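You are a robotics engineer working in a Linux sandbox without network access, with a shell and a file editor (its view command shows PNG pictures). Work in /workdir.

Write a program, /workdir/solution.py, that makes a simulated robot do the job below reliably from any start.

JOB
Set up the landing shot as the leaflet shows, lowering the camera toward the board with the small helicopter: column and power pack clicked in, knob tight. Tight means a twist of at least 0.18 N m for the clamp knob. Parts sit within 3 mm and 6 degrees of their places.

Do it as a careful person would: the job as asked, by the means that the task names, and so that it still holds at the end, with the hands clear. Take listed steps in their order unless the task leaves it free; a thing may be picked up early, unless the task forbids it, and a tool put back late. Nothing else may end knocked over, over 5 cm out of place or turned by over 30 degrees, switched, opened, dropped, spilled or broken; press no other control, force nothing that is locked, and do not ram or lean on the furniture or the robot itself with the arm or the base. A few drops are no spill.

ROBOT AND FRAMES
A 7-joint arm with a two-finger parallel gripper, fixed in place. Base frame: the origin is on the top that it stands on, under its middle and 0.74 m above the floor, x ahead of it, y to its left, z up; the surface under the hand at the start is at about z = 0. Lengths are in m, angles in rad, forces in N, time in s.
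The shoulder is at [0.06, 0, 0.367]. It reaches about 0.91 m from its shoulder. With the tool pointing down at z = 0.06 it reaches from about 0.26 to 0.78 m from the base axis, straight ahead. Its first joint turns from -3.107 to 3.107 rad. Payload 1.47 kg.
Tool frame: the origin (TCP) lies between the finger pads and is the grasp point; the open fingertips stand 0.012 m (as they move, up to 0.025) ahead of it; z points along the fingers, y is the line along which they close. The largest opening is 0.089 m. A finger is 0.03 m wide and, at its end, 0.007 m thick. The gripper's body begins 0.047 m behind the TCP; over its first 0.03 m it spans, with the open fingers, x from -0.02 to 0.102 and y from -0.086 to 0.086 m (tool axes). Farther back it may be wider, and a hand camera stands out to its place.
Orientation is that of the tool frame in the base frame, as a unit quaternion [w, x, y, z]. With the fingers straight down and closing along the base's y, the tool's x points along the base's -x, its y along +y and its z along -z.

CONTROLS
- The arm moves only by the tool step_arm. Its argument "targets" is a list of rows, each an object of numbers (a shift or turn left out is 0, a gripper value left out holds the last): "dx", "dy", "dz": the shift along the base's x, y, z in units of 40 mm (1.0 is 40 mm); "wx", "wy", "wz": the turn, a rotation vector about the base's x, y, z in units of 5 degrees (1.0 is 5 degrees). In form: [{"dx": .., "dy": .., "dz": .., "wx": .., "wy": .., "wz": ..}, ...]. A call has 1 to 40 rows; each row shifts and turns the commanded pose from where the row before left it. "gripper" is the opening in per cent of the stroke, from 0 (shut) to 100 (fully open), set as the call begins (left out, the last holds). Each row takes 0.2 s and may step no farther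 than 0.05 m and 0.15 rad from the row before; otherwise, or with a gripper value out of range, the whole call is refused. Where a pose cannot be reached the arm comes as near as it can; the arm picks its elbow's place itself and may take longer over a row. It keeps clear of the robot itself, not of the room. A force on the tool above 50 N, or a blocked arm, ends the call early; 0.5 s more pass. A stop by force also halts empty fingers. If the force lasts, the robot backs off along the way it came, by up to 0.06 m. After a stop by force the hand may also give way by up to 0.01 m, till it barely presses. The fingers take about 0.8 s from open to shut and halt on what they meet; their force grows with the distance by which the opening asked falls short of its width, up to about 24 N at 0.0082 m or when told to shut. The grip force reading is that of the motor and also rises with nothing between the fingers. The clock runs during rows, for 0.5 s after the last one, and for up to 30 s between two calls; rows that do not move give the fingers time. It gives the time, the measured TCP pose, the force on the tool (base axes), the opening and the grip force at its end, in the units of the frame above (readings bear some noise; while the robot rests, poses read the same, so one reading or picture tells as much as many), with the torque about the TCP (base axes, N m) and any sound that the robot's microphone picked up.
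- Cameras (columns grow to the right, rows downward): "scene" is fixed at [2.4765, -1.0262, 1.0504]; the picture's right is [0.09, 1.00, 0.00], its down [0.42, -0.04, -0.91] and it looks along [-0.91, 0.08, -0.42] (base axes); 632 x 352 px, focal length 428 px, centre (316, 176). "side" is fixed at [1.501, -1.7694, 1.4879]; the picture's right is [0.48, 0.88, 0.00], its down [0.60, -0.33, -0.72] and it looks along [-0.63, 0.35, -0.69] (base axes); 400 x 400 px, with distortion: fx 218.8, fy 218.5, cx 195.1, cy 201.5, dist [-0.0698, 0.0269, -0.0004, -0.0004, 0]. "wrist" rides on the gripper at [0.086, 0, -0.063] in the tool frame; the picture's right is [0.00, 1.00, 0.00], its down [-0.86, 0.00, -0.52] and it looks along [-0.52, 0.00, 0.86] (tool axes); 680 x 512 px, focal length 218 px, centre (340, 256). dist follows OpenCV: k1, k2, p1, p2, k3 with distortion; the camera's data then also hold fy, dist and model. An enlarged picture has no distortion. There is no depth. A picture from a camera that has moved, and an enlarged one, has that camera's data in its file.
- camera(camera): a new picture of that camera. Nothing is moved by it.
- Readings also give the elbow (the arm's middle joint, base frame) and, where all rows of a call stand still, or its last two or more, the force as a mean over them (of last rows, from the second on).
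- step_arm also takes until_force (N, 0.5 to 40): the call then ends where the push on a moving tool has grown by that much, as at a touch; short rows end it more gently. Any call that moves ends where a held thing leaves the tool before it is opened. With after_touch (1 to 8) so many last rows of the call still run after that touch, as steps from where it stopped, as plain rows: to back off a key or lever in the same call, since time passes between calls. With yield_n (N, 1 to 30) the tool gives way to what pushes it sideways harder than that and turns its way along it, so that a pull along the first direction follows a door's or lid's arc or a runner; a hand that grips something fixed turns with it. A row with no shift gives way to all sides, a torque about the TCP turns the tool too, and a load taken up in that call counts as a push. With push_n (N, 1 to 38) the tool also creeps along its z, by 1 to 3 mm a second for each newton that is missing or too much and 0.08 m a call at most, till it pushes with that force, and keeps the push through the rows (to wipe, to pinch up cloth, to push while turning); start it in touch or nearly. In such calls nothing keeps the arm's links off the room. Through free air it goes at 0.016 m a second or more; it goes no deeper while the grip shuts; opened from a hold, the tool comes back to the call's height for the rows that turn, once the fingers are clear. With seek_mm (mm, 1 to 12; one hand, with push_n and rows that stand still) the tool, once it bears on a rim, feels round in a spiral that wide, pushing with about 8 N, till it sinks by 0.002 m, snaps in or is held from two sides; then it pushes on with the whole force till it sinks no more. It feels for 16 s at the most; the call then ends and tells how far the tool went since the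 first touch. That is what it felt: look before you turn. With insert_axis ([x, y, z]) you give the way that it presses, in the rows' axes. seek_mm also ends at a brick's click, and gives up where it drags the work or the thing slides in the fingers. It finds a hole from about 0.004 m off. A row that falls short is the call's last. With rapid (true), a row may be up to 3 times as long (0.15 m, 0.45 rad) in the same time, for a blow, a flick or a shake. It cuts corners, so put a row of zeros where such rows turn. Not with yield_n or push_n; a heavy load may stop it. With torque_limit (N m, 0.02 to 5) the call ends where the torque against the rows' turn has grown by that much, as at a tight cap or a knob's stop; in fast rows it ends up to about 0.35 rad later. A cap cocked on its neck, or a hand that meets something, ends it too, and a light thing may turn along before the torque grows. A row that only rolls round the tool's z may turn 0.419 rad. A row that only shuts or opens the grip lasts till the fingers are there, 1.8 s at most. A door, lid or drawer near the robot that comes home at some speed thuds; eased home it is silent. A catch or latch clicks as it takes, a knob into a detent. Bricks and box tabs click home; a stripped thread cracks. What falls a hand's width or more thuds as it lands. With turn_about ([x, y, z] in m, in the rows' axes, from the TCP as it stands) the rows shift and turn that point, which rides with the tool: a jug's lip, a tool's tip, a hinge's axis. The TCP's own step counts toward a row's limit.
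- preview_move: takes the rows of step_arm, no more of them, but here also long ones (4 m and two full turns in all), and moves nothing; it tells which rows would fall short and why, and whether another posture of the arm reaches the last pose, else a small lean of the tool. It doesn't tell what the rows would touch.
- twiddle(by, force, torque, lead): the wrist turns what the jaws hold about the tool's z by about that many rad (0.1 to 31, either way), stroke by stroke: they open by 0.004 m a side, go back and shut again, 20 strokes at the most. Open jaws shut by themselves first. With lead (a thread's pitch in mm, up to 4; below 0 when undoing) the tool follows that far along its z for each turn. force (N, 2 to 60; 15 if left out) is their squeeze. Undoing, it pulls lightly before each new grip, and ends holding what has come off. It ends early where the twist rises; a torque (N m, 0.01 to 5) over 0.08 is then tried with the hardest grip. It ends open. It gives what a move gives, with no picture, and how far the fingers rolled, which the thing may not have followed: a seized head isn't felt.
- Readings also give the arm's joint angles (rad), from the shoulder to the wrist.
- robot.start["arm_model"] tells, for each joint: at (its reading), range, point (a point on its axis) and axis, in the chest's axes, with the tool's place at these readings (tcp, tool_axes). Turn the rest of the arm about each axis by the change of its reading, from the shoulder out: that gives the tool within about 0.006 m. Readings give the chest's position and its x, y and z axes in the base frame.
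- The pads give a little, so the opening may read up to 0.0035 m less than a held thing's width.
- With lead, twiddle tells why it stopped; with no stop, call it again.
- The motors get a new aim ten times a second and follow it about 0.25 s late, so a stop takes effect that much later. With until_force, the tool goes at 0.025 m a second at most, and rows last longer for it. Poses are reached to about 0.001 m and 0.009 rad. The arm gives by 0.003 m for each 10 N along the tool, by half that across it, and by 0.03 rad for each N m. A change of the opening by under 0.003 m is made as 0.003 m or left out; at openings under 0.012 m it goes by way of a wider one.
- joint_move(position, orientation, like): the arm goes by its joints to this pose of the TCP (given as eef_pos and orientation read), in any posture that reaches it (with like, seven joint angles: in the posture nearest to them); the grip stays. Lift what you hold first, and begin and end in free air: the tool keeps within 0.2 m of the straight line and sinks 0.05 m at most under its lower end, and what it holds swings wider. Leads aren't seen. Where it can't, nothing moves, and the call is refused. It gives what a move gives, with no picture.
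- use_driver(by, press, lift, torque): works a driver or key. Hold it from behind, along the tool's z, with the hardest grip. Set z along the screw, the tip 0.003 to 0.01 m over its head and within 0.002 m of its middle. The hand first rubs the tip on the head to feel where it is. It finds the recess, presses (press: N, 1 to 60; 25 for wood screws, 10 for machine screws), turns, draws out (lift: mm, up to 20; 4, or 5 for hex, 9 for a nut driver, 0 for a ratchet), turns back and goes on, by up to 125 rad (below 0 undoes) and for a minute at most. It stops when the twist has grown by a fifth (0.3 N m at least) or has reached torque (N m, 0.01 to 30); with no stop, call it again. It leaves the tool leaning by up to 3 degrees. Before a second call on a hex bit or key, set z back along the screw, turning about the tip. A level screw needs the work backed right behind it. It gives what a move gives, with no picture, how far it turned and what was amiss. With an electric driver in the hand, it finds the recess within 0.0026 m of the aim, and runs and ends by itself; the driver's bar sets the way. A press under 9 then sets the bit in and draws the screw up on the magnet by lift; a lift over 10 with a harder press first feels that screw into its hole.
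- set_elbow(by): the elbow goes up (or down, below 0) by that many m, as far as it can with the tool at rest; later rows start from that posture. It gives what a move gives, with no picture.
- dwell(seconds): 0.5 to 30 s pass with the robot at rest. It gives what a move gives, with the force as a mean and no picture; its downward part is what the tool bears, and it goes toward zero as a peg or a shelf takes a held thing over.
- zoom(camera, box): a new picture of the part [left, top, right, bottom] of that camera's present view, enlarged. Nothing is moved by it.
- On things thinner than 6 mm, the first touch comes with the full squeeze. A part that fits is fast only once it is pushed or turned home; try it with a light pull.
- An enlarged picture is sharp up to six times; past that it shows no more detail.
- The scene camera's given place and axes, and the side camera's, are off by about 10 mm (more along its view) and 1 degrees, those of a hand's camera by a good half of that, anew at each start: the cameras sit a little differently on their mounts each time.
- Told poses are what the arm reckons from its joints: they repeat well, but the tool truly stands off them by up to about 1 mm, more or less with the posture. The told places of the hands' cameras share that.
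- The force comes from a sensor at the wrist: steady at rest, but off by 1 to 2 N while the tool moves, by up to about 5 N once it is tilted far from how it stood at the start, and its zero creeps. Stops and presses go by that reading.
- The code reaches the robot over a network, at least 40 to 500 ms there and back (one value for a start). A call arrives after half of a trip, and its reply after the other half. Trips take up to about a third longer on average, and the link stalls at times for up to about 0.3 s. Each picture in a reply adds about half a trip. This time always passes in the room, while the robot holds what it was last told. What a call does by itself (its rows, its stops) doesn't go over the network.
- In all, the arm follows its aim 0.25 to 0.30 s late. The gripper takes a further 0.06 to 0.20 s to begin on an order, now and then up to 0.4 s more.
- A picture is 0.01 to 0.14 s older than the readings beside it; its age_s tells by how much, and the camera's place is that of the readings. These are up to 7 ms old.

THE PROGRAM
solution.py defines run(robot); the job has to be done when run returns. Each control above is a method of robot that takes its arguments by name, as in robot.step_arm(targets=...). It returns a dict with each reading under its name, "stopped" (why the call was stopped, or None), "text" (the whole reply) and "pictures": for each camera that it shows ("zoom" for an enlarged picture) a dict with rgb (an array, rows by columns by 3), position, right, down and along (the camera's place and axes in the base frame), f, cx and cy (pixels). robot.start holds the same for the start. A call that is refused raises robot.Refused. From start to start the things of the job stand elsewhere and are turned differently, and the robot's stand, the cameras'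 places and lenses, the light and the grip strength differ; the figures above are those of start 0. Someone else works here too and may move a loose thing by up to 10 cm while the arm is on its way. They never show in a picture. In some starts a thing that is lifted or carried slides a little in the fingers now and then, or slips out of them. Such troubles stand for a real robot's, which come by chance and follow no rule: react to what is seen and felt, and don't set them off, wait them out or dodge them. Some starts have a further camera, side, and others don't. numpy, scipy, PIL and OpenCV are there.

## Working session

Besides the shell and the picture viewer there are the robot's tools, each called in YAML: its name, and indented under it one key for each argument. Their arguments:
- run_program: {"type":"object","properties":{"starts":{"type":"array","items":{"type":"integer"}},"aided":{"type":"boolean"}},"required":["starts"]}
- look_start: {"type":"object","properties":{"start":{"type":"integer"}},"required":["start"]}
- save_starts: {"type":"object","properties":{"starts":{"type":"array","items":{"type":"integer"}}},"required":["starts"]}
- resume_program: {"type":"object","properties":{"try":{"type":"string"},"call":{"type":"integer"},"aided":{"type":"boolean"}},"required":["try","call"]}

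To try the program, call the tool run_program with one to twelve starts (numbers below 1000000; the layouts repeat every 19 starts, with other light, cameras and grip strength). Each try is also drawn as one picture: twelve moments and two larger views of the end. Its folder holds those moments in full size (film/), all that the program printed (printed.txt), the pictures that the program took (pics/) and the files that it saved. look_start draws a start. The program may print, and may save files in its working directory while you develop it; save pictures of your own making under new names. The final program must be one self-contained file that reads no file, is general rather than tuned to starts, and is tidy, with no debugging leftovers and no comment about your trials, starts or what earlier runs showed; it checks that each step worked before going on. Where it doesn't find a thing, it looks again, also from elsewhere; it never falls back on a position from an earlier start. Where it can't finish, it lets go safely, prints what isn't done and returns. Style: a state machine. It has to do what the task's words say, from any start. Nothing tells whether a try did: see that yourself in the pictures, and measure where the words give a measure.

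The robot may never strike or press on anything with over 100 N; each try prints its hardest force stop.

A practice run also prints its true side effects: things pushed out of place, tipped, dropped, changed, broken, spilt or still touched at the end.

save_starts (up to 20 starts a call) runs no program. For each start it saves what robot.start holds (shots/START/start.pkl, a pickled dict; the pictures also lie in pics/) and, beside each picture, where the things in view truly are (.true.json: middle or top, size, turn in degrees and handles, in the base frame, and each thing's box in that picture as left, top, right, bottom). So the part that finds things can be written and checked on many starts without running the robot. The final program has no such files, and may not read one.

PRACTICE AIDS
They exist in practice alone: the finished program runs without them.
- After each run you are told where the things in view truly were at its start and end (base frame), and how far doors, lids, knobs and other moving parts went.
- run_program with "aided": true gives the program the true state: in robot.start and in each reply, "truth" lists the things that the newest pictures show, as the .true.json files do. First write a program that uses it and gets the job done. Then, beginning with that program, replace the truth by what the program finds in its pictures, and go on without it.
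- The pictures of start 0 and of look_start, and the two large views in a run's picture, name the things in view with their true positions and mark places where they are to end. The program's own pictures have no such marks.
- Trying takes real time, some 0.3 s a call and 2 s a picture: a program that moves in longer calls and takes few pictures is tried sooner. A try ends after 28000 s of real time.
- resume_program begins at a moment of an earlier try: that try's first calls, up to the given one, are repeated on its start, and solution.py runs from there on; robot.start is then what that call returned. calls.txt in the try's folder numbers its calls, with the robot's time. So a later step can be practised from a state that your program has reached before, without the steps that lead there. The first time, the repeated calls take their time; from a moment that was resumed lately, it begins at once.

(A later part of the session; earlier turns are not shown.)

```bash
cd /workdir; cat src/00_head.py src/10_shapes.py src/20_parts.py
```

```text
"""Build the landing shot rig with the hand camera and the wrist force sensor.

The board calibrates the camera. Each part is found by fitting its model to the pictures, picked
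with a grasp that is clear both where it lies and where it goes (or turned on the table first),
measured in the hand, seated by feel and checked. The states are the methods of Job.
"""
import collections
import copy
import functools
import itertools

import cv2
import numpy as np
from scipy.optimize import least_squares
from scipy.spatial import ConvexHull
from scipy.spatial.transform import Rotation as Rot

UP = np.array([0., 0., 1.])


class Trouble(Exception):
    """A step did not go as planned."""


class Refusal(Trouble):
    """The robot would not take a call, and has not moved."""


# ------------------------------------------------------------------ frames
def frame(R=None, p=(0, 0, 0)):
    T = np.eye(4)
    T[:3, 3] = p
    if R is not None:
        T[:3, :3] = R
    return T


def turn(*w):
    return Rot.from_rotvec(w).as_matrix()


def shift(x, y, z):
    return frame(None, (x, y, z))


def flat(x, y, yaw, z=0.):
    return frame(turn(0, 0, yaw), (x, y, z))


def twist(x):
    return frame(turn(*x[3:6]), x[:3])


def inv(T):
    return frame(T[:3, :3].T, -T[:3, :3].T @ T[:3, 3])


def apply(T, points):
    """Points carried by one pose, or by each of a stack of poses."""
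    points = np.asarray(points)
    moved = points @ np.swapaxes(T[..., :3, :3], -1, -2)
    return moved + (T[..., None, :3, 3] if points.ndim > 1 else T[..., :3, 3])


def rotation_between(A, B):
    return Rot.from_matrix(B[:3, :3] @ A[:3, :3].T).as_rotvec()


def yaw_of(T):
    return np.arctan2(T[1, 0] - T[0, 1], T[0, 0] + T[1, 1])


def levelled(T):
    return flat(*T[:2, 3], yaw_of(T), T[2, 3])


def norm(v, axis=-1):
    return np.linalg.norm(v, axis=axis)


def unit(v):
    return v / (norm(v)[..., None] + 1e-15)


# ------------------------------------------------------------------ meshes
def square(sx, sy, z, x=0., y=0.):
    return np.array([[x + a * sx / 2, y + b * sy / 2, z] for a, b in ((1, 1), (-1, 1), (-1, -1), (1, -1))])


def rounded_square(side, r, z):
    a = np.arange(4) * np.pi / 6
    corner = np.column_stack([side / 2 - r + r * np.cos(a), side / 2 - r + r * np.sin(a), np.full(4, z)])
    return np.vstack([corner @ turn(0, 0, k * np.pi / 2).T for k in range(4)])


def circle(r, z, x=0., y=0., n=32):
    a = np.arange(n) * 2 * np.pi / n
    return np.column_stack([x + r * np.cos(a), y + r * np.sin(a), np.full(n, z)])


def loft(rings, hollow=False):
    """A solid through rings that rise along its outside; hollow joins the last ring to the first."""
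    n, m = len(rings[0]), len(rings)
    faces = []
    for k in range(m if hollow else m - 1):
        a, b = k * n, (k + 1) % m * n
        faces += [[a + i, a + (i + 1) % n, b + (i + 1) % n, b + i] for i in range(n)]
    if not hollow:
        faces += [list(range(n))[::-1], list(range((m - 1) * n, m * n))]
    return np.vstack(rings), faces


def block(sx, sy, z0, z1, x=0., y=0.):
    return loft([square(sx, sy, z0, x, y), square(sx, sy, z1, x, y)])


def post(r, z0, z1, x=0., y=0., n=32):
    return loft([circle(r, z0, x, y, n), circle(r, z1, x, y, n)])


def tube(profile, x=0., y=0.):
    return loft([circle(r, z, x, y) for r, z in profile], hollow=True)


def rod(a, b, r):
    a, b = np.array(a), np.array(b)
    ring = circle(r, 0, n=8) @ Rot.align_vectors([b - a], [UP])[0].as_matrix().T
    return loft([a + ring, b + ring])


def lump(points, core=None):
    """The convex hull of points, or with a core the solid round it that has them all for corners."""
    points = np.reshape(points, (-1, 3))
    hull = ConvexHull(points if core is None else unit(points - core))
    faces = [list(f if np.cross(*(hull.points[f[1:]] - hull.points[f[0]])) @ n[:3] > 0 else f[::-1])
             for f, n in zip(hull.simplices, hull.equations)]
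    return points, faces


def turned(solid, *w, to=(0, 0, 0)):
    return apply(frame(turn(*w), to), solid[0]), solid[1]


class Shape:
    """A mesh, given in mm, with sample points along the edges that can show in a picture."""

    def __init__(self, *solids, spacing=2., crease=0.6):
        self.pieces, triangles, edges, first = [], [], {}, 0
        for v, faces in solids:
            for face in faces:
                c = v[face] - v[face].mean(0)
                normal = unit(np.cross(c, np.roll(c, -1, 0)).sum(0))
                f = [first + i for i in face]
                triangles += [[f[0], f[i], f[i + 1]] for i in range(1, len(f) - 1)]
                for a, b in zip(f, f[1:] + f[:1]):
                    edges.setdefault((min(a, b), max(a, b)), []).append(normal)
            self.pieces.append(slice(first, first + len(v)))
            first += len(v)
        self.v, self.triangles = np.vstack([v for v, _ in solids]) / 1000, np.array(triangles)
        rows = []
        for (a, b), normals in edges.items():
            if normals[0] @ normals[-1] < 0.99999:
                along = self.v[b] - self.v[a]
                n = max(1, round(1000 * norm(along) / spacing))
                rows += [[self.v[a] + (i + 0.5) / n * along, unit(along), normals[0], normals[-1]] for i in range(n)]
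        self.points, self.along, self.n1, self.n2 = np.array(rows).transpose(1, 0, 2)
        self.sharp = (self.n1 * self.n2).sum(1) < np.cos(crease)
        self.middle = (self.v.min(0) + self.v.max(0)) / 2
        self.radius = norm(self.v - self.middle).max()


def box(sx, sy, z0, z1, x=0., y=0., rounded=False):
    """A box, given in mm, for keeping clear: its pose, its half sizes and whether it is a cylinder."""
    return shift(x / 1000, y / 1000, (z0 + z1) / 2000), np.array([sx, sy, z1 - z0]) / 2000, rounded


def drum(r, z0, z1, x=0., y=0.):
    return box(2 * r, 2 * r, z0, z1, x, y, rounded=True)


# ------------------------------------------------------- the fixed scenery
GROUND, FLOOR, SOCKET_TOP = 18., 19.5, 59.
SOCKET, LANDING_RING, BLACK_CRATER, WHITE_CRATER = (0, 75), (0, -30), (-87, -45), (87, 10)
CRATER = [(40.1, FLOOR), (34.6, 24.3), (32, 24.3), (28, FLOOR)]
BOARD_SOLIDS = [
    loft([square(280, 230, 0), square(280, 230, 23.9), square(260, 210, 23.9), square(260, 210, FLOOR)]),
    loft([square(s, s, z, *SOCKET) for s, z in
          ((48.2, FLOOR), (48.2, SOCKET_TOP), (41.2, SOCKET_TOP), (36.5, SOCKET_TOP - 2.3), (36.5, FLOOR))], True),
    tube([(44.2, FLOOR), (44.2, 25.1), (41.5, 25.1), (38.6, FLOOR)], *LANDING_RING),
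    tube(CRATER, *BLACK_CRATER), tube(CRATER, *WHITE_CRATER),
    block(22, 24, 0, 3, -151), block(22, 24, 0, 3, 151)]
BOARD, BOARD_CLOSE = Shape(*BOARD_SOLIDS, spacing=6.), Shape(*BOARD_SOLIDS, spacing=2.)
BOARD_TRIM = Shape(
    *(block(280, 12, 0, 24, 0, y) for y in (-110, 110)), *(block(12, 230, 0, 24, x) for x in (-135, 135)),
    *(turned(block(8, 17, FLOOR, 25, 41.5), 0, 0, k * np.pi / 8, to=(*LANDING_RING, 0)) for k in range(16)),
    block(50, 50, FLOOR, SOCKET_TOP, *SOCKET), *BOARD_SOLIDS[-2:], spacing=100.)
BOARD_BOXES = [box(280, 230, 0, 22), box(326, 24, 0, 7), box(48.2, 48.2, 0, SOCKET_TOP, *SOCKET),
               *(box(280, 10, 0, 24.5, 0, y) for y in (-110, 110)), *(box(10, 230, 0, 24.5, x) for x in (-135, 135))]

LEAFLET = Shape(turned(block(420, 1, 0, 297), -0.524, 0, 0, to=(0, -95, 7)), spacing=8.)
LEAFLET_BOXES = [(frame(turn(-0.524, 0, 0), (0, -0.004, 0.124)), np.array([0.214, 0.024, 0.155]), False),
                 box(430, 100, 0, 150, 0, 55)]
WALL_BOXES = [box(4000, 1000, 0, 2000, 0, 860)]

STAND = Shape(block(288, 360, 68, 100, -8, 42), post(68, 100, 450, 60, 0, 12), post(115, 0, 68, 0, 0, 12), spacing=50.)
STAND_BOXES = [box(288, 360, 66, 101, -8, 42), drum(115, 0, 70), drum(66, 100, 290, 60, 0),
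               drum(110, 290, 430, 60, 0), drum(55, 100, 1300, -120, 175)]


# ---------------------------------------------------------------- the hand
STROKE = 0.0888
PAD_SPHERES = 64
CAMERA_IN_TOOL = frame(np.column_stack([(0, 1, 0), unit(np.array([-0.856, 0, -0.517])),
                                        unit(np.array([-0.517, 0, 0.856]))]), (0.086, 0, -0.063))


def fingertip(width):
    """How far the fingertips stand ahead of the TCP at this opening."""
    return np.sqrt(0.055 ** 2 - (width / 2 - 0.009) ** 2) - 0.0297


def hand_spheres(width):
    """The hand as rows of x, y, z and radius in the tool frame, those of the pads first."""
    half, tip = width / 2, fingertip(width)
    finger = [(x, half + y, tip - z, 0.001) for x in (-0.014, -0.007, 0, 0.007, 0.014) for y in (0.001, 0.006)
              for z in (0.001, 0.007, 0.014, 0.024, 0.035) if z < 0.002 or abs(x) > 0.01]
    finger += [(x, half + 0.009, tip - z, 0.006) for x in (-0.005, 0.005) for z in (0.014, 0.024, 0.034)]
    finger += [(0, half + y, tip - z, 0.013) for y, z in ((0.010, 0.044), (0.022, 0.056), (0.031, 0.068))]
    finger += [(0, half / 2 + 0.038, -0.075, 0.013)]
    body = [(x, y, -0.055, 0.009) for x in (-0.015, 0, 0.015) for y in (-0.043, -0.028, -0.014, 0, 0.014, 0.028, 0.043)]
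    body += [(0, y, z, r) for y in (-0.022, 0.022) for z, r in ((-0.085, 0.036), (-0.12, 0.043))]
    body += [(0, 0, -0.16, 0.058), (0, 0, -0.2, 0.052), (0, 0, -0.24, 0.052),
             (0.083, 0, -0.068, 0.029), (0.055, 0, -0.088, 0.016), (-0.05, 0, -0.093, 0.030)]
    return np.vstack([np.repeat(finger, 2, axis=0) * np.tile([[1, 1, 1, 1], [1, -1, 1, 1]], (len(finger), 1)), body])


def hand_shape(width):
    """What of the hand can hide things from its camera."""
    half, tip = 500 * width, 1000 * fingertip(width)
    solids = [block(48, 104, -150, -44)]
    for side in (-1, 1):
        solids += [block(33, 9, tip - 38, tip + 1, 0, side * (half + 3.5)),
                   block(24, 10, tip - 38, tip - 6, 0, side * (half + 11)),
                   lump([(x, side * y, z) for x in (-14, 14) for y, z in
                         ((half, tip - 36), (half + 18, tip - 34), (half + 44, tip - 66), (45, -90), (12, -72))])]
    return Shape(*solids, spacing=100.)


# --------------------------------------------------------------- the parts
ROUND = 24


class Grip:
    """Two opposite sides for the pads, given in mm: the closing axis, their distance and points between them
    (or pairs of facing points on them), of which the pads must cover a share with a margin. With less
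    margin than firm the grip is a makeshift, which only serves to move or turn the part on the table."""

    def __init__(self, axis, width, points, share=0.3, margin=3., firm=0., cost=0.):
        self.axis, self.share, self.cost = np.array(axis, float), share, cost
        self.width, self.margin, self.firm = width / 1000, margin / 1000, firm / 1000
        self.points = np.reshape(points, (len(points), -1, 3))[::1 + len(points) // 80] / 1000


def corner_grips(one, other, points):
    """The grips across the corners of a block with these two sides."""
    diagonals = np.add(one, other), np.subtract(one, other)
    return [Grip(unit(diagonal), norm(diagonal), points, margin=4.5, firm=np.inf) for diagonal in diagonals]


def patch(xs, ys, zs):
    """A grid of points over these three spans."""
    return list(itertools.product(*(np.linspace(a, b, 1 + int((b - a) / 2.5)) for a, b in (xs, ys, zs))))


class Part:
    """A part's model and what the leaflet asks of it.

    Its frame is at the middle of its foot. It sits at the offset seat from the part that bears it (or
    from the board), goes in by depth, looks the same in folds turns about its z, has its weight (N)
    at balance and stands on the points of its hull (by default its shape's). Lengths are given in mm.
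    """

    def __init__(self, name, shape, boxes, grips, colour, seat, depth, folds, weight, balance, bearer=None, hull=None):
        self.name, self.shape, self.boxes, self.grips, self.colour = name, shape, boxes, grips, colour
        self.seat, self.depth, self.bearer = shift(*np.array(seat) / 1000), depth / 1000, bearer
        self.folds, self.weight, self.balance = folds, weight, np.array(balance) / 1000
        self.hull = shape.v if hull is None else hull / 1000
        self.twins = np.array([flat(0, 0, 2 * np.pi * k / folds) for k in range(folds)])
        cells = np.unique(np.round(shape.points / 0.008), axis=0, return_index=True)[1]
        self.spheres = np.column_stack([shape.points[cells], np.full(len(cells), 0.002)])
        self.stances, self.rests = self.find_stances(0.0015), self.find_stances(-0.0035)

    def find_stances(self, least):
        """The poses on a table with its balance point this far within its foot: upright, then the steadiest."""
        v, found = self.hull - self.balance, []
        for normal in np.unique(np.round(ConvexHull(v).equations[:, :3], 4), axis=0):
            R = Rot.align_vectors([-UP], [normal])[0].as_matrix()
            points = v @ R.T
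            foot = ConvexHull(points[points[:, 2] < points[:, 2].min() + 0.0004, :2], qhull_options='QJ')
            found.append((-foot.equations[:, 2].max(), R))
        kept = [np.eye(3)]
        for margin, R in sorted(found, key=lambda entry: -entry[0]):
            if margin > least and all((self.twins[:, :3, :3] @ R[2] @ other[2]).max() < 0.96 for other in kept):
                kept.append(R)
        return [self.set_on_table(R) for R in kept]

    def set_on_table(self, R):
        """The pose with this attitude in which it touches the table, with its balance point over the origin."""
        return frame(R, (*-R[:2] @ self.balance, -(self.hull @ R[2]).min()))

    def rights_itself(self, R, stance):
        """Whether the part, let go in this attitude, rolls into this stance."""
        v, up = self.hull - self.balance, R[2]
        for _ in range(80):
            foot = v[(v @ up).argmin()]
            up = unit(up + 0.015 * unit(foot - (foot @ up) * up))
        return (self.twins[:, :3, :3] @ up @ stance[2, :3]).max() > 0.98

    def turned_like(self, T, like):
        """Of the poses that look the same as T, the one nearest to like."""
        yaw, step = yaw_of(inv(T) @ like), 2 * np.pi / self.folds
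        return T @ flat(0, 0, yaw if self.folds == ROUND else step * round(yaw / step))

    def is_near(self, T, other):
        """Whether the part lies much the same in two poses."""
        return norm(apply(self.turned_like(T, other), self.shape.v) - apply(other, self.shape.v)).max() < 0.007


def boulder(name, corners, flats, colour, crater, balance):
    """A boulder also rests on flats, each given as the way up and the height of its middle when it does.
    It is gripped where its outermost points face each other, with the pads well past both, and rather not
    across its length, where it tends to turn."""
    hull, grips = np.array(corners), []
    for *up, height in flats:
        hull += np.outer(np.maximum(0, ((0, 0, 15) - hull) @ unit(np.array(up)) - height), unit(np.array(up)))
    hull[:, 2] = np.maximum(hull[:, 2], 0)
    points = 1000 * Shape(lump(hull, core=(0, 0, 14))).points
    for rise, count in ((0, 18), (0.4, 9), (-0.4, 9), (0.8, 6), (-0.8, 6), (1.2, 3), (-1.2, 3), (np.pi / 2, 1)):
        for axis in (turn(0, 0, k * np.pi / count) @ turn(0, rise, 0)[:, 0] for k in range(count)):
            along = points @ axis
            near, far = points[along < along.min() + 1.5], points[along > along.max() - 1.5]
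            pairs = np.array(list(itertools.product(near, far)))
            pairs = pairs[unit(pairs[:, 1] - pairs[:, 0]) @ axis > 0.96]
            if len(pairs):
                width = np.ptp(along) - 1.5
                grips.append(Grip(axis, width, pairs, share=0, margin=4.5, firm=6.5, cost=0.12 * max(0, width - 38)))
    boxes = [box(*np.ptp(points[:, :2], axis=0), 0, points[:, 2].max())]
    shape = Shape(lump(corners, core=(0, 0, 14)), crease=3)
    return Part(name, shape, boxes, grips, colour, (*crater, GROUND), 7, 1, 0.8, balance, hull=hull)


def helicopter_shape():
    solids = [block(27.4, 27.4, 15, 40), post(4.8, 40, 65, n=12), block(29.5, 29.5, 65, 69.5)]
    for a, b in itertools.product((-1, 1), repeat=2):
        solids += [post(3.4, 0, 4, 24.1 * a, 24.1 * b, 12), rod((24.1 * a, 24.1 * b, 4), (17 * a, 17 * b, 35), 1.5)]
    blade = [(x, side * y, z) for x, y in ((5, 3.5), (20.6, 6.6), (62.7, 2.4)) for side in (-1, 1) for z in (-0.6, 0.6)]
    solids += [turned(lump(blade), 0, 0, yaw + half, to=(0, 0, z))
               for yaw, z in ((0.175, 48.8), (-0.175, 57.7)) for half in (0, np.pi)]
    return Shape(*solids, spacing=3., crease=1.)


def camera_shape():
    profile = [(44 - 6 * (1 - np.sin(a)), 3 * (1 - np.cos(a))) for a in np.arange(4) * np.pi / 6]
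    rings = [(side, 33 + z) for side, z in profile] + [(side, 67 - z) for side, z in profile[::-1]]
    rim = [(38, 28, 67), (38, 28, 75), (33.6, 23.6, 75), (30.6, 20.6, 73.5), (30.6, 20.6, 67)]
    return Shape(post(13.8, 0, 33), loft([rounded_square(side, max(side / 2 - 19, 0.2), z) for side, z in rings]),
                 loft([square(*ring) for ring in rim], hollow=True))


X, Y = (1, 0, 0), (0, 1, 0)
BLACK_BOULDER = boulder('black boulder', [
    (-5.7, -13.3, 0), (18.9, 0.4, 0), (1, -17.2, 0.4), (6.8, 10.3, 0.5), (17.5, -3.6, 0.5), (18.5, -3.1, 0.7),
    (-9.6, 13.2, 0.8), (17, 3.4, 1.3), (-1.1, -17.6, 1.9), (7.3, 10.9, 2.3), (-10, -10.3, 3.1), (-8.7, -12.5, 3.5),
    (-3.1, -16.9, 3.7), (-13, -5.2, 4), (-13.9, -8, 5.2), (-1.1, -18.5, 5.7), (19.5, 4.3, 6.7), (-16.3, 6, 6.8),
    (-16.5, 7.6, 8.1), (-18.5, -4.2, 8.7), (-4.8, -17.5, 9.2), (-15.1, -12.1, 10.1), (-20, 1.4, 10.5),
    (1.3, -18.6, 10.8), (-20.1, -6.9, 11), (-0.1, -18.8, 11), (-5.6, 15.1, 13.7), (-11.8, -16.3, 14.5),
    (-15.1, -14.1, 15.4), (-21.3, -8.5, 16), (-9.3, -17.6, 16.8), (-13.2, -14.8, 16.9), (-19.1, -10.6, 17.3),
    (-2.4, -18.4, 17.4), (-20.6, -6.7, 17.5), (-6.3, -16.6, 19.4), (5.4, -17.1, 20.5), (-3.6, 17.4, 20.8),
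    (-17.4, 5.3, 21.8), (10, 16.3, 22.5), (-1.3, 17.5, 22.7), (5.6, -15.8, 23.1), (9.5, -14.2, 23.3), (-5, 16.7, 23.4),
    (20.5, 10.2, 24.4), (17.7, 11.3, 25.2), (6.8, 15.9, 25.4), (11.4, -12.5, 25.4), (20.6, 8.9, 25.5),
    (-10.8, 11.2, 25.6), (18.3, 8.8, 26.9), (17.7, -7, 27.2), (18.5, 2.8, 29), (3.1, 11.5, 29.1), (18, -3.2, 30),
    (10.3, 8.1, 30.6)],
    [(0.275, 0.253, -0.928, 10.2), (-0.17, -0.96, 0.23, 14.2), (-0.76, 0.65, 0.02, 16.2), (0.64, -0.77, -0.03, 16.2)],
    'dark', BLACK_CRATER, (1, -0.2, 13.8))
WHITE_BOULDER = boulder('white boulder', [
    (-2.7, -4, 0), (2.2, 11.7, 0), (9.4, 10.6, 0), (4.8, 11.4, 0.4), (14.4, 6.3, 0.5), (19.2, -6.5, 0.5),
    (11.8, -13.2, 0.6), (11.6, 10, 0.7), (-17.2, 10.3, 0.8), (5.4, 14.1, 0.8), (14.5, -12.2, 0.8), (-12.8, -11, 0.9),
    (21, -1.9, 1), (15.3, 7.2, 1.5), (-5.1, -9.3, 3), (-19, 11.8, 4.3), (21.4, 1.5, 4.3), (-11.9, -13.9, 4.6),
    (21.2, 1.5, 4.7), (20.1, -7.2, 5.5), (9.7, 17.2, 5.6), (2.6, 16, 5.8), (3.7, 17.3, 6.3), (19, 5.3, 6.8),
    (-1.8, -18.2, 8.4), (-14.6, -10.4, 8.6), (3.4, -19, 9), (15.6, 15.7, 10.6), (13.6, -15.1, 11.1),
    (-16.8, 16.4, 12.2), (-20.8, 13.7, 13.3), (16.9, 14.8, 14.2), (-13.8, -8.2, 14.5), (-18.7, 16.1, 14.6),
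    (17, -10.8, 15.7), (-16.8, -2.6, 15.8), (17.7, -9.5, 16.9), (17, -8.2, 19), (14.4, 8.6, 22.3), (14.2, 11.4, 22.5),
    (-19.6, 12.3, 23.3), (3, -12.1, 23.7), (12.1, 9.6, 24.2), (-18.2, 10.5, 25.3), (13.1, -5.5, 26.6),
    (-6.6, 11.6, 27), (-16.7, 11.6, 27.1), (-6.5, 11.3, 27.3), (13.6, -0.3, 27.5), (-10.9, 5.4, 27.7),
    (-13.4, 9, 28.1), (12.1, -4.7, 28.1), (-10.6, 9.1, 28.2), (1.7, -8.5, 28.4), (-6.2, 1.6, 29.9),
    (3.3, -6.1, 30.8)],
    [(0.66, 0.56, -0.5, 10.2), (-0.165, 0.965, -0.205, 14.2), (-0.04, -0.95, -0.31, 14.2), (-0.94, -0.09, -0.32, 16.2)],
    'pale', WHITE_CRATER, (0.9, 1.5, 12.4))
HELICOPTER = Part(
    'helicopter', helicopter_shape(),
    [box(27.4, 27.4, 15, 26), box(42, 42, 26, 40), box(127, 27, 47, 59), box(29.5, 29.5, 40, 69.5),
     *(box(10, 10, 0, 26, x, y) for x, y in itertools.product((-22.6, 22.6), repeat=2))],
    [Grip(Y, 29.5, patch((-14, 14), (0, 0), (65, 69)), 0.7), Grip(X, 29.5, patch((0, 0), (-14, 14), (65, 69)), 0.7),
     *corner_grips((29.5, 0, 0), (0, 29.5, 0), [(0, 0, 67)]),
     Grip(UP, 54.5, patch((-12, 12), (-12, 12), (42, 42)), firm=np.inf),
     Grip(X, 27.4, patch((0, 0), (-12, 12), (15, 26)), firm=np.inf),
     Grip(Y, 27.4, patch((-12, 12), (0, 0), (15, 26)), firm=np.inf)],
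    'dark', (*LANDING_RING, GROUND), 7, 2, 0.8, (0, 0, 35))
COLUMN = Part(
    'column', Shape(loft([square(33, 33, 0), square(36, 36, 1.5), square(36, 36, 43)]), block(22, 22, 43, 140),
                    block(14, 14, 140, 155), post(3.9, 155, 172, n=16)),
    [box(36, 36, 0, 43), box(22, 22, 43, 140), box(14, 14, 140, 172)],
    [Grip(X, 22, patch((0, 0), (-10, 10), (48, 138)), 0.6), Grip(X, 36, patch((0, 0), (-17, 17), (3, 42)), 0.2),
     *corner_grips((36, 0, 0), (0, 0, 43), patch((0, 0), (-17, 17), (21.5, 21.5)))],
    'pale', (*SOCKET, GROUND), 41, 4, 3.2, (0, 0, 57))
BRACKET = Part(
    'bracket', Shape(loft([square(s, s, z) for s, z in ((28.6, 0), (28.6, 18), (14.6, 18), (14.6, 0))], hollow=True),
                     block(17.7, 65.3, 0, 18, 0, -46.95),
                     tube([(27, 0), (27, 18), (22.5, 18), (20.4, 16), (20.4, 0)], 0, -105)),
    [box(28.6, 28.6, 0, 18), box(17.7, 70, 0, 18, 0, -47), drum(27, 0, 18, 0, -105)],
    [Grip(X, 28.6, patch((0, 0), (-14, 14), (1, 17))), Grip(X, 17.7, patch((0, 0), (-76, -16), (1, 17))),
     Grip(UP, 18, patch((-8, 8), (-76, -16), (9, 9))),
     *corner_grips((28.6, 0, 0), (0, 28.6, 0), patch((0, 0), (0, 0), (1, 17))),
     *(Grip(turn(0, 0, yaw)[:, 0], 54, patch((0, 0), (-105, -105), (1, 17)), 0.5, firm=np.inf, cost=1 + yaw ** 4)
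       for yaw in (-1, -0.65, 0, 0.65, 1))],
    'blue', (0, 0, 140), 32, 1, 0.6, (0, -58, 9), COLUMN)
KNOB = Part(
    'knob', Shape(tube([(16, 0), (16, 18), (4.3, 18), (4.3, 1), (5.6, 0)])), [drum(16, 0, 18)],
    [Grip(X, 32, patch((0, 0), (0, 0), (1, 17))), Grip(UP, 18, patch((-11, 11), (-11, 11), (9, 9)))],
    'red', (0, 0, 18), 14, ROUND, 0.4, (0, 0, 9), BRACKET)
LAMP = Part(
    'lamp', Shape(tube([(19.5, 0), (19.5, 22.5), (26, 22.5), (26, 34), (16.45, 34), (14.4, 32.4), (14.4, 0)])),
    [drum(19.5, 0, 22), drum(26, 22, 34)],
    [Grip(X, 52, patch((0, 0), (0, 0), (23.5, 33.5)), 0.4), Grip(X, 39, patch((0, 0), (0, 0), (1, 22)), 0.5)],
    'pale', (0, -105, -4), 22, ROUND, 0.3, (0, 0, 22), BRACKET)
CAMERA = Part(
    'camera', camera_shape(), [drum(13.8, 0, 33), box(44, 44, 33, 67), box(38, 28, 67, 75)],
    [Grip(X, 44, patch((0, 0), (-19, 19), (36, 64))), Grip(Y, 44, patch((-19, 19), (0, 0), (36, 64))),
     *(Grip(axis, 27.6, patch((0, 0), (0, 0), (2, 31)), firm=np.inf) for axis in (X, Y)),
     *(Grip(turn(0, 0, yaw)[:, 0], 27.6, patch((0, 0), (0, 0), (2, 31)), 0.7, 4.5, np.inf, cost=2)
       for yaw in np.radians([30, 60, 120, 150]))],
    'dark', (0, 0, 2), 32, 2, 0.9, (0, 0, 42), LAMP)
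PACK = Part(
    'power pack', Shape(loft([square(27, 17, 0), square(30, 20, 1.5), square(30, 20, 26)]), spacing=1.2),
    [box(30, 20, 0, 26)],
    [Grip(X, 30, patch((0, 0), (-9, 9), (2, 25))), Grip(Y, 20, patch((-14, 14), (0, 0), (2, 25))),
     Grip(UP, 26, patch((-13, 13), (-8, 8), (13, 13))),
     *corner_grips((30, 0, 0), (0, 0, 26), patch((0, 0), (-9, 9), (13, 13)))],
    'yellow', (0, 0, 66.5), 8.5, 2, 0.3, (0, 0, 13), CAMERA)
BOULDERS = [BLACK_BOULDER, WHITE_BOULDER]
SCENERY = [*BOULDERS, HELICOPTER]
PARTS = [*SCENERY, COLUMN, BRACKET, KNOB, LAMP, CAMERA, PACK]
```

```bash
cd /workdir; cat src/55_grasp.py src/60_pilot.py
```

```text
# ------------------------------------------------------------------ grasps
BACK_OFF = shift(0, 0, -0.055)
CARRY_HEIGHT = 0.085
LEAST_SLACK = 0.008
YAWS = np.arange(12) * np.pi / 6


def over(tools, spheres, rise=0., height=CARRY_HEIGHT):
    """The tool poses lifted by rise, and further till what rides on them is at this height."""
    lifted = np.array(tools)
    lifted[..., 2, 3] += np.maximum(rise, height - lowest(lifted, spheres))
    return lifted


def widest_opening(tool, width, boxes):
    """The roomiest opening round a part of this width with which the hand slides clear of the boxes."""
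    for slack in (0.022, 0.016, 0.012):
        opening = min(width + slack, STROKE)
        if hand_gaps(tool[None], width, slack, boxes)[0] > 0.0025 and lowest(tool, hand_spheres(opening)) > 0.001:
            return opening
    return width + LEAST_SLACK


def hand_gaps(tools, width, slack, boxes):
    """How clear of the boxes the hand stays as it slides in to these poses with some slack, and shuts."""
    if len(tools) > 1000:
        return np.concatenate([hand_gaps(some, width, slack, boxes) for some in np.array_split(tools, 2)])
    gap = clearance(carried(tools, hand_spheres(width)), boxes)
    for back in (0, 0.012, 0.03, 0.055):
        live = gap > 0
        spheres = carried(tools[live] @ shift(0, 0, -back), hand_spheres(min(width + slack, STROKE)))
        gap[live] = np.minimum(gap[live], clearance(spheres, boxes))
    return gap


class Grasps:
    """The ways to hold one part, as tool poses in its frame. A family shares a grip and an attitude."""

    def __init__(self, part, planner):
        self.part, self.planner, self.margin = part, planner, 0.0015
        self.shunned, self.used = [], []
        families = [family for grip in part.grips for family in self.families(grip) if len(family[0])]
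        self.poses, self.widths, self.cost, self.depth, self.aside = map(np.concatenate, zip(*families))
        self.family = np.repeat(np.arange(len(families)), [len(family[0]) for family in families])
        self.aside += 2.5 * np.maximum(0, 0.5 - unit(apply(self.poses, CAMERA_IN_TOOL[:3, 3]))[:, 2])
        if part is KNOB:
            self.aside[(self.poses[:, 2, 2] > -0.999) | (norm(self.poses[:, :2, 3]) > 1e-4)] = np.inf

    def families(self, grip):
        part, centre, tip = self.part, grip.points.mean((0, 1)), fingertip(grip.width)
        down = -UP if abs(grip.axis[2]) < 0.99 else np.array([1., 0, 0])
        z = unit(down - (down @ grip.axis) * grip.axis)
        upright = np.column_stack([np.cross(grip.axis, z), grip.axis, z])
        grid = np.array(list(itertools.product(np.arange(-12, 13) * 0.005, [0], np.arange(-24, 33) * 0.002)))
        flips = (0, np.pi) if part.folds == 1 or abs(grip.axis[2]) > 0.99 else (0,)
        hand = hand_spheres(grip.width)[PAD_SPHERES:]
        if part not in BOULDERS:
            hand = np.vstack([hand, hand_spheres(grip.width + 0.005)[:PAD_SPHERES]])
        for lean, flip in itertools.product(np.arange(24) * np.pi / 12, flips):
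            R = upright @ turn(0, lean, 0) @ turn(0, 0, flip)
            spots = (grip.points - centre) @ R
            low, high = spots.min((0, 1)) - (0.015, 0, 0), spots.max((0, 1)) + (0.015, 0, 0.033)
            ends = grid[((grid > low) & (grid < high))[:, ::2].all(1)]
            aside, behind = (ends[:, None, None, k] - spots[..., k] for k in (0, 2))
            inside = np.minimum(0.015 - np.abs(aside), np.minimum(behind, 0.033 - behind)).min(2)
            held = np.clip(1 + (inside - grip.margin) / 0.003, 0, 1)
            cover = held.sum(1)
            good = np.nonzero((cover >= grip.share * cover.max()) & (held.max(1) == 1))[0]
            contact = held[good] @ spots.mean(1) / cover[good, None]
            lever = norm((contact - (part.balance - centre) @ R)[:, ::2])
            cost = (0.8 * (1 - cover[good] / cover.max()) + part.weight * lever / 0.06
                    + 20 * np.abs(contact[:, 0] - ends[good, 0]) + 10 * np.abs(ends[good, 2] - contact[:, 2] - 0.012))
            poses = np.tile(frame(R), (len(good), 1, 1))
            poses[:, :3, 3] = centre + (ends[good] - (0, 0, tip)) @ R.T
            rows = [np.nonzero(ends[good, 2] == depth)[0] for depth in np.unique(ends[good, 2])]
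            order = np.unique([row[k] for row in rows for k in (0, cost[row].argmin(), len(row) // 2, -1)])
            order = order[clearance(carried(poses[order], hand), part.boxes) > 0.002]
            off_axis = norm((centre + contact[order] @ R.T)[:, :2]) * (part.bearer is not None)
            makeshift = inside[good[order]].max(1) < grip.firm
            yield (poses[order], np.full(len(order), grip.width), cost[order] + grip.cost + 1.5 * makeshift,
                   ends[good[order], 2], np.where(makeshift, np.inf, 25 * off_axis))

    def only(self, pose, width):
        """The one grasp that the hand has."""
        hold = copy.copy(self)
        hold.poses, hold.widths, hold.margin, hold.shunned = pose[None], np.array([width]), 0., []
        hold.cost, hold.depth, hold.aside, hold.family = np.zeros((4, 1), int)
        return hold

    def over_table(self, poses, rows=slice(None)):
        """Tool poses (grasp, pose) for the part at these poses, and their costs with only the table in the way."""
        tools, widths = poses @ self.poses[rows, None], self.widths[rows, None]
        lean = np.arccos(np.clip(-tools[..., 2, 2], -1, 1))
        cost = np.where(lean < 1.62, 0.7 * lean ** 2 + 2 * np.abs(tools[..., 2, 1]), np.inf)
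        for width in np.unique(widths):
            live = np.nonzero((lean < 1.62) & (widths == width))
            height = np.minimum(*(lowest(tools[live], hand_spheres(width + slack)) for slack in (0, 0.02)))
            cost[live] += np.where(height > 0.8 * self.margin, np.maximum(0, 0.5 - height / 0.006), np.inf)
        return tools, cost

    def rate(self, poses, boxes, rise, wanted=True):
        """The cost of each wanted grasp (rows) with the part at each pose (columns); infinite where the hand
        or the arm can't slide in, shut and lift the part by rise."""
        rows = np.nonzero(np.broadcast_to(wanted, len(self.poses)))[0]
        tools, cost = self.over_table(poses, rows)
        for width in np.unique(self.widths[rows]):
            i, j = np.nonzero(np.isfinite(cost) & (self.widths[rows, None] == width))
            gap = hand_gaps(tools[i, j], width, LEAST_SLACK, boxes)
            cost[i, j] += np.where(gap > self.margin, 1.5 * np.maximum(0, 1 - gap / 0.009) ** 2, np.inf)
        i, j = np.nonzero(np.isfinite(cost))
        tools, cost, i = tools[i, j], cost[i, j], rows[i]
        costs = np.full((len(self.poses), len(poses)), np.inf)
        if len(i):
            group = np.unique(self.family[i] * len(poses) + j, return_inverse=True)[1]
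            order = np.lexsort((self.depth[i], group))
            first = np.searchsorted(group[order], np.arange(group.max() + 1))
            shallow, deep = order[first], order[np.r_[first[1:], len(order)] - 1]
            strain = self.postures(tools[deep], boxes, rise)[1][group]
            shallow = shallow[np.isinf(strain[shallow])]
            if len(shallow):
                strain[shallow] = self.postures(tools[shallow], boxes, rise)[1]
            for T in self.shunned:
                like = np.abs(tools[:, :3, :3] - T[:3, :3]).max((1, 2)) < 0.3
                cost += 1.5 * (like & (norm(tools[:, :3, 3] - T[:3, 3]) < 0.06))
            costs[i, j] = cost + strain
        return costs

    def postures(self, tools, boxes, rise, order=1, near=None):
        """Postures and costs for sliding in to these tool poses and lifting, or in the opposite order."""
        backed, hand = tools @ BACK_OFF, hand_spheres(0.05)
        track = [over(backed, hand), backed, tools, over(tools, hand, rise)]
        return self.planner.postures(np.stack(track[::order], 1), boxes, near)

    def ways_down(self):
        """Poses in which to let go of the part on the table, from each of which it settles in one of its stances;
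        for each that stance's index, and for each grasp (rows) and pose (columns) the best twin and its cost."""
        part, poses, settles, twins, costs = self.part, [], [], [], []
        for k, stance in enumerate(part.stances):
            for way, tilt in [(0, 0), *itertools.product(np.arange(8) * np.pi / 4, (0.3, 0.55))]:
                axis = turn(0, 0, way)[:, 0]
                if not tilt or part.rights_itself(turn(*(tilt + 0.1) * axis) @ stance[:3, :3], stance):
                    poses.append(part.set_on_table(turn(*tilt * axis) @ stance[:3, :3]))
                    cost = self.over_table(poses[-1] @ part.twins)[1]
                    settles.append(k)
                    twins.append(cost.argmin(1).astype(np.int8))
                    costs.append((cost.min(1) + 5 * tilt).astype(np.float32))
        return poses, np.array(settles), np.transpose(twins), np.transpose(costs)

    def least_cost(self, scene, *gone):
        """The cost of the easiest grasp of the part where it lies, if some other parts were gone."""
        part = self.part
        return (self.rate(scene.parts[part] @ part.twins, scene.boxes(part, *gone), 0.06).min(1) + self.cost).min()

    def plan(self, scene, to_table=False, regrasp=1.6):
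        """The best grasp of the part, as its index and the part's twin that it is for, and the pose on the
        table at which to set the part down, if it is to go there or can't well be taken straight home."""
        part, then = self.part, scene.at_turn_of(self.part) if to_table else scene
        here, boxes = scene.parts[part], scene.boxes(part)
        pick = self.rate(here @ part.twins, boxes, 0.06)
        finish = self.rate(then.home(part) @ part.twins, then.boxes(part), part.depth + 0.03, np.isfinite(self.aside))
        finish = finish.min(1) + self.aside
        _, settles, _, down = self.ways_down
        settled, after = np.searchsorted(settles, settles), self.cost + finish
        risk = 0.6 * (settles > 0) + 0.1 * settles
        for way in self.used:
            risk += 0.4 * (np.arange(len(settles)) == way) + 0.6 * (settles == settles[way]) * (settles > 0)
        for _ in range(3):
            by_table = down + np.float32(regrasp + risk + (down + np.float32(after)[:, None]).min(0)[settled])
            after = self.cost + np.minimum(finish, by_table.min(1))
        onward = np.column_stack([by_table, np.float32(finish + (np.inf if to_table else 0))])
        spots, in_the_way = scene.free_spots(part, here[:3, 3]), boxes + then.boxes(part) * to_table
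        for attempt in itertools.count():
            total = pick.min(1) + self.cost + onward.min(1)
            best = total.argmin()
            if np.isinf(total[best]):
                raise Trouble(f'no way to grasp the {part.name}')
            twin, way = pick[best].argmin(), onward[best].argmin()
            family = np.nonzero(self.family == self.family[best])[0]
            tools = here @ part.twins[twin] @ self.poses[family]
            for farther in (0, 0.004):
                tools[:, :2, 3] += farther * unit(tools[:, :2, 3])
                pick[family[np.isinf(self.postures(tools, boxes, 0.06)[1])], twin] = np.inf
            if np.isfinite(pick[best, twin]):
                if way == len(settles):
                    return best, part.twins[twin], None
                stage = self.stage(best, way, settled[way], after, in_the_way, spots)
                if stage is not None:
                    self.used.append(way)
                    return best, part.twins[twin], stage
                onward[family if attempt < 20 else slice(None), way] = np.inf

    def stage(self, grasp, way, settled, after, boxes, spots):
        """Where the part is best let go from a grasp in one of the ways down, to be taken anew once it has settled."""
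        (rests, _, twin_for, down), twins, best = self.ways_down, self.part.twins, (np.inf, None)
        useful = down[:, settled] + after < (down[:, settled] + after).min() + 0.7
        for rank, spot in enumerate(spots):
            places = np.array([flat(*spot[:2], yaw) for yaw in YAWS])
            poses = places @ rests[way] @ twins[twin_for[grasp, way]]
            put = self.rate(poses, boxes, 0.06, np.arange(len(after)) == grasp)[grasp]
            take = [self.rate(places @ rests[settled] @ twins[k], boxes, 0.06, useful & (twin_for[:, settled] == k))
                    for k in np.unique(twin_for[useful, settled])]
            body = clearance(carried(poses, self.part.spheres), boxes)
            cost = put + (np.min(take, 0) + after[:, None]).min(0) + 0.2 * rank
            cost += np.where(body > 0.012, -10 * body, np.inf)
            if cost.min() < best[0]:
                best = (cost.min(), poses[cost.argmin()])
        return best[1]


# --------------------------------------------------------------- the scene
class Scene:
    """What is known of the table, and the floor above which the hand is safe from what is not known."""

    def __init__(self):
        self.board = self.leaflet = None
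        self.parts, self.lost_at, self.floor = {}, {}, 0.29
        self.done, self.fast, self.unsure = set(), set(), set()
        self.spots = np.array([(x, y, 0.) for x in np.arange(-0.8, 0.8, 0.025) for y in np.arange(-0.8, 0.8, 0.025)])
        self.is_table = np.zeros(len(self.spots), bool)

    def boxes(self, *but):
        boxes = list(STAND_BOXES)
        if self.board is not None:
            boxes += placed(self.board, BOARD_BOXES + WALL_BOXES)
            if self.leaflet is None:
                boxes += placed(self.board, [box(640, 300, 0, 280, 0, 270)])
        if self.leaflet is not None:
            boxes += placed(self.leaflet, LEAFLET_BOXES)
        return boxes + [b for part, T in self.parts.items() if part not in but for b in placed(T, part.boxes)]

    def bodies(self, but=None):
        fixed = [(STAND, np.eye(4)), (BOARD, self.board), (LEAFLET, self.leaflet)]
        loose = [(part.shape, T) for part, T in self.parts.items() if part is not but]
        return [(shape, T) for shape, T in fixed + loose if T is not None]

    def home(self, part):
        """Where the leaflet puts a part, going by where its bearer is."""
        return levelled((self.board if part.bearer is None else self.parts[part.bearer]) @ part.seat)

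    def at_turn_of(self, part):
        """The scene as it will be once the parts before this one are in their places."""
        scene = copy.copy(self)
        scene.parts = dict(self.parts)
        for earlier in PARTS[:PARTS.index(part)]:
            scene.parts[earlier] = scene.home(earlier)
        return scene

    def ground_under(self, points):
        """The spots on the board or the table under points."""
        on_board = np.abs(apply(inv(self.board), points)[..., :2]) < BOARD_BOXES[0][1][:2] - 0.004
        return points * (1, 1, 0) + GROUND / 1000 * UP * on_board.all(-1, keepdims=True)

    def is_taken(self, point):
        """Whether a point lies within a known part, the robot's stand or the leaflet."""
        boxes = STAND_BOXES + [b for part, T in self.parts.items() for b in placed(T, part.boxes)]
        boxes += [] if self.leaflet is None else placed(self.leaflet, LEAFLET_BOXES[:1])
        return clearance(np.array([[*point, 0.]]), boxes) < 0.002

    def lose(self, part):
        if part not in self.fast:
            self.lost_at[part] = apply(self.parts.pop(part), part.shape.middle)
            self.done.discard(part)
            self.unsure.discard(part)

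    def missing(self):
        return [part for part in PARTS if part not in self.parts]

    def map_table(self, view):
        uv = view.project(self.spots)
        seen = view.contains(uv)
        self.is_table[seen] |= view.colours['table'][tuple(uv[seen].astype(int).T[::-1])]

    def free_spots(self, part, near):
        """Roomy places on the table for a part, within easy reach and not far from near, the best first."""
        outside, edges = self.spots[~self.is_table], ConvexHull(self.spots[self.is_table, :2]).equations
        to_edge = -(self.spots[:, :2] @ edges[:, :2].T + edges[:, 2]).max(1)
        inland = to_edge > 0.04 + norm(part.shape.v - part.balance).max()
        spots = np.array([spot for spot in self.spots[inland & (np.abs(norm(self.spots) - 0.48) < 0.17)]
                          if norm(outside - spot).min() > 0.045]).reshape(-1, 3)
        ball = np.column_stack([spots + (0, 0, 0.02), np.full(len(spots), part.shape.radius + 0.03)])
        cost = -40 * clearance(ball[:, None], self.boxes(part)) + 4 * np.abs(norm(spots) - 0.48) + norm(spots - near)
        best = []
        for spot in spots[np.argsort(cost)]:
            if all(norm(spot - other) > 0.09 for other in best):
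                best.append(spot)
        return best[:4]


# ------------------------------------------------------------ moving about
ATTITUDES = np.array([frame(turn(lean * np.cos(way), lean * np.sin(way), 0) @ turn(0, 0, yaw) @ turn(0, np.pi, 0))
                      for lean in (0, 0.3, 0.6, 0.9) for way in np.arange(8 if lean else 1) * np.pi / 4
                      for yaw in YAWS])


class Pilot:
    """Takes the hand, and what it holds, through the free space of the scene."""

    def __init__(self, robot, scene):
        self.arm, self.planner, self.scene = Arm(robot), Planner(robot.start), scene
        self.held = self.in_hand = self.anchor = self.support = self.sag = self.grip = None
        self.handled = set()

    def load(self):
        """Spheres round the hand and what it holds, also where that may sag to."""
        down, sags = -self.arm.pose[2, :3], () if self.held is None else {0, self.sag}
        held = [carried(shift(*sag * down) @ self.in_hand, self.held.spheres) for sag in sags]
        return np.vstack([hand_spheres(self.arm.width), *held])

    def travel(self, T, q):
        """Go by the joints to the pose T in a posture like q, in legs short enough to run as planned."""
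        kin = self.planner.kin
        q = kin.inverse(T, q)[0][0]
        legs = self.planner.route(self.arm.q, q, self.scene.boxes(), self.load(), self.scene.floor, self.is_holding())
        here = self.arm.q
        while legs:
            way = kin.forward(np.linspace(here, legs[0], 11))[0]
            path = way[:, :3, 3]
            if (norm(path - np.linspace(path[0], path[-1], 11)).max() < 0.1
                    and path[:, 2].min() > min(path[0, 2], path[-1, 2]) - 0.03):
                try:
                    self.arm.swing_to(way[-1] if len(legs) > 1 else T, legs[0])
                    here = legs.pop(0)
                    continue
                except Refusal:
                    if np.abs(legs[0] - here).max() < 0.1:
                        raise
            legs.insert(0, (here + legs[0]) / 2)

    def face(self, point, distance, slant, unlike=()):
        """Bring the camera to see the point from about this far and this far off the vertical,
        with the hand turned otherwise than in the poses unlike."""
        boxes = self.scene.boxes()
        for scale in (1, 1.25, 1.6, 2.2):
            poses = ATTITUDES.copy()
            aim = apply(self.arm.mount, scale * distance * unit(np.array([0, -0.3, 1])))
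            poses[:, :3, 3] = point - poses[:, :3, :3] @ aim
            rays = unit(apply(poses, self.arm.mount[:3, 3]) - point)
            cost = 2 * np.abs(np.arccos(rays[:, 2]) - slant)
            for T in unlike:
                cost += 0.6 * np.maximum(0, 1.4 - Rot.from_matrix(poses[:, :3, :3] @ T[:3, :3].T).magnitude())
                cost += 1.5 * np.maximum(0, 0.45 - norm(poses[:, 2, :3] - T[2, :3]))
            sight = point + rays[:, None] * np.linspace(0.05, scale * distance, 12)[:, None]
            cost += 2 * (clearance(np.dstack([sight, np.full(sight.shape[:2], 0.01)]), boxes) < 0)
            load = self.load()
            free = (clearance(carried(poses, load), boxes) > 0.025) & (lowest(poses, load) > self.scene.floor)
            if free.any():
                q, strain = self.planner.postures(poses[free, None], boxes, self.arm.q)
                best = np.argmin(strain + cost[free])
                if strain[best] + cost[free][best] < 1.5 * scale:
                    return self.travel(poses[free][best], q[best])
        raise Trouble('no place to look from')

    def above(self, T, rise=0., height=CARRY_HEIGHT):
        """The tool pose lifted by rise and to this height, or to where it has most room if something is overhead."""
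        way = np.linspace(T, over(T, self.load(), rise, height), 20)
        gaps = clearance(carried(way, self.load()), self.scene.boxes())
        blocked = np.nonzero(gaps < np.minimum(0, np.maximum.accumulate(gaps) - 0.004))[0]
        return way[gaps[:blocked[0]].argmax() if len(blocked) else -1]

    def rise(self, least=0.):
        """Go straight up to carrying height."""
        top = self.above(self.arm.aim, least)
        if top[2, 3] > self.arm.aim[2, 3] + 0.002:
            self.arm.go_to(top, 0.012)

    def slide_to(self, T):
        """Move the open hand in to a pose, minding any touch."""
        if not self.arm.move_to(T, 0.005, until_force=5) and not self.arm.move_to(T, 0.002, until_force=5):
            if norm(T[:3, 3] - self.arm.pose[:3, 3]) > 0.003:
                raise Trouble('the hand met something')

    def take(self, part, width, makeshift):
        """Shut the fingers on a part that should be this wide between them."""
        self.arm.set_opening(0)
        self.handled.add(part)
        if abs(self.arm.width + 0.0005 - width) > 0.004:
            self.arm.set_opening(max(width, self.arm.width) + LEAST_SLACK)
            raise Trouble(f'the fingers missed the {part.name}')
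        self.held, self.in_hand = part, inv(self.arm.pose) @ self.scene.parts.pop(part)
        lever = self.arm.pose[:2, :3] @ (apply(self.in_hand, part.balance) - (0, 0, fingertip(width) - 0.008))
        self.anchor, self.support, self.sag, self.grip = self.in_hand, 0., 1.5 * norm(lever) * makeshift, self.arm.width

    def is_holding(self):
        return self.held is not None and self.arm.width > 0.004

    def has_lost_grip(self):
        """Whether the fingers have shut further than they can on the faces that they took."""
        return self.grip - self.arm.width > (0.01 if self.held in BOULDERS else 0.004)

    def lift_out(self):
        """Raise the held part clear of whatever is under it."""
        for _ in range(5):
            self.rise(0.012)
            if clearance(carried(self.arm.pose, self.load()), self.scene.boxes()) > 0.01:
                break

    def back_out(self):
        """Draw the empty hand back if it is among things, and rise."""
        hand = carried(self.arm.pose, self.load())
        if min(clearance(hand, self.scene.boxes()), lowest(np.eye(4), hand) - 0.03) < 0.015:
            self.arm.move_to(self.arm.aim @ BACK_OFF, 0.008, until_force=15)
        self.rise()

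    def lower(self, level, force):
        """Take the tool down toward a level till it meets this force; gives how far above the level it stays."""
        arm = self.arm
        arm.move_by(-(arm.aim[2, 3] - level + 0.005) * UP, step=0.002, until_force=force)
        return arm.pose[2, 3] - level

    def release(self, T):
        """Let go of the held part at the pose T, slide back from it and rise."""
        arm, part = self.arm, self.held
        arm.set_opening(widest_opening(arm.pose, arm.width + 0.0015, self.scene.boxes()))
        self.scene.parts[part], self.held = T, None
        arm.go_to(arm.aim @ BACK_OFF, 0.008)
        self.rise()

    def let_down(self):
        """Lower the held part till it rests on something, and leave it there."""
        arm = self.arm
        self.lower(arm.aim[2, 3] - lowest(arm.aim, hand_spheres(arm.width)) + 0.008, 3)
        self.release(arm.pose @ self.in_hand)
```

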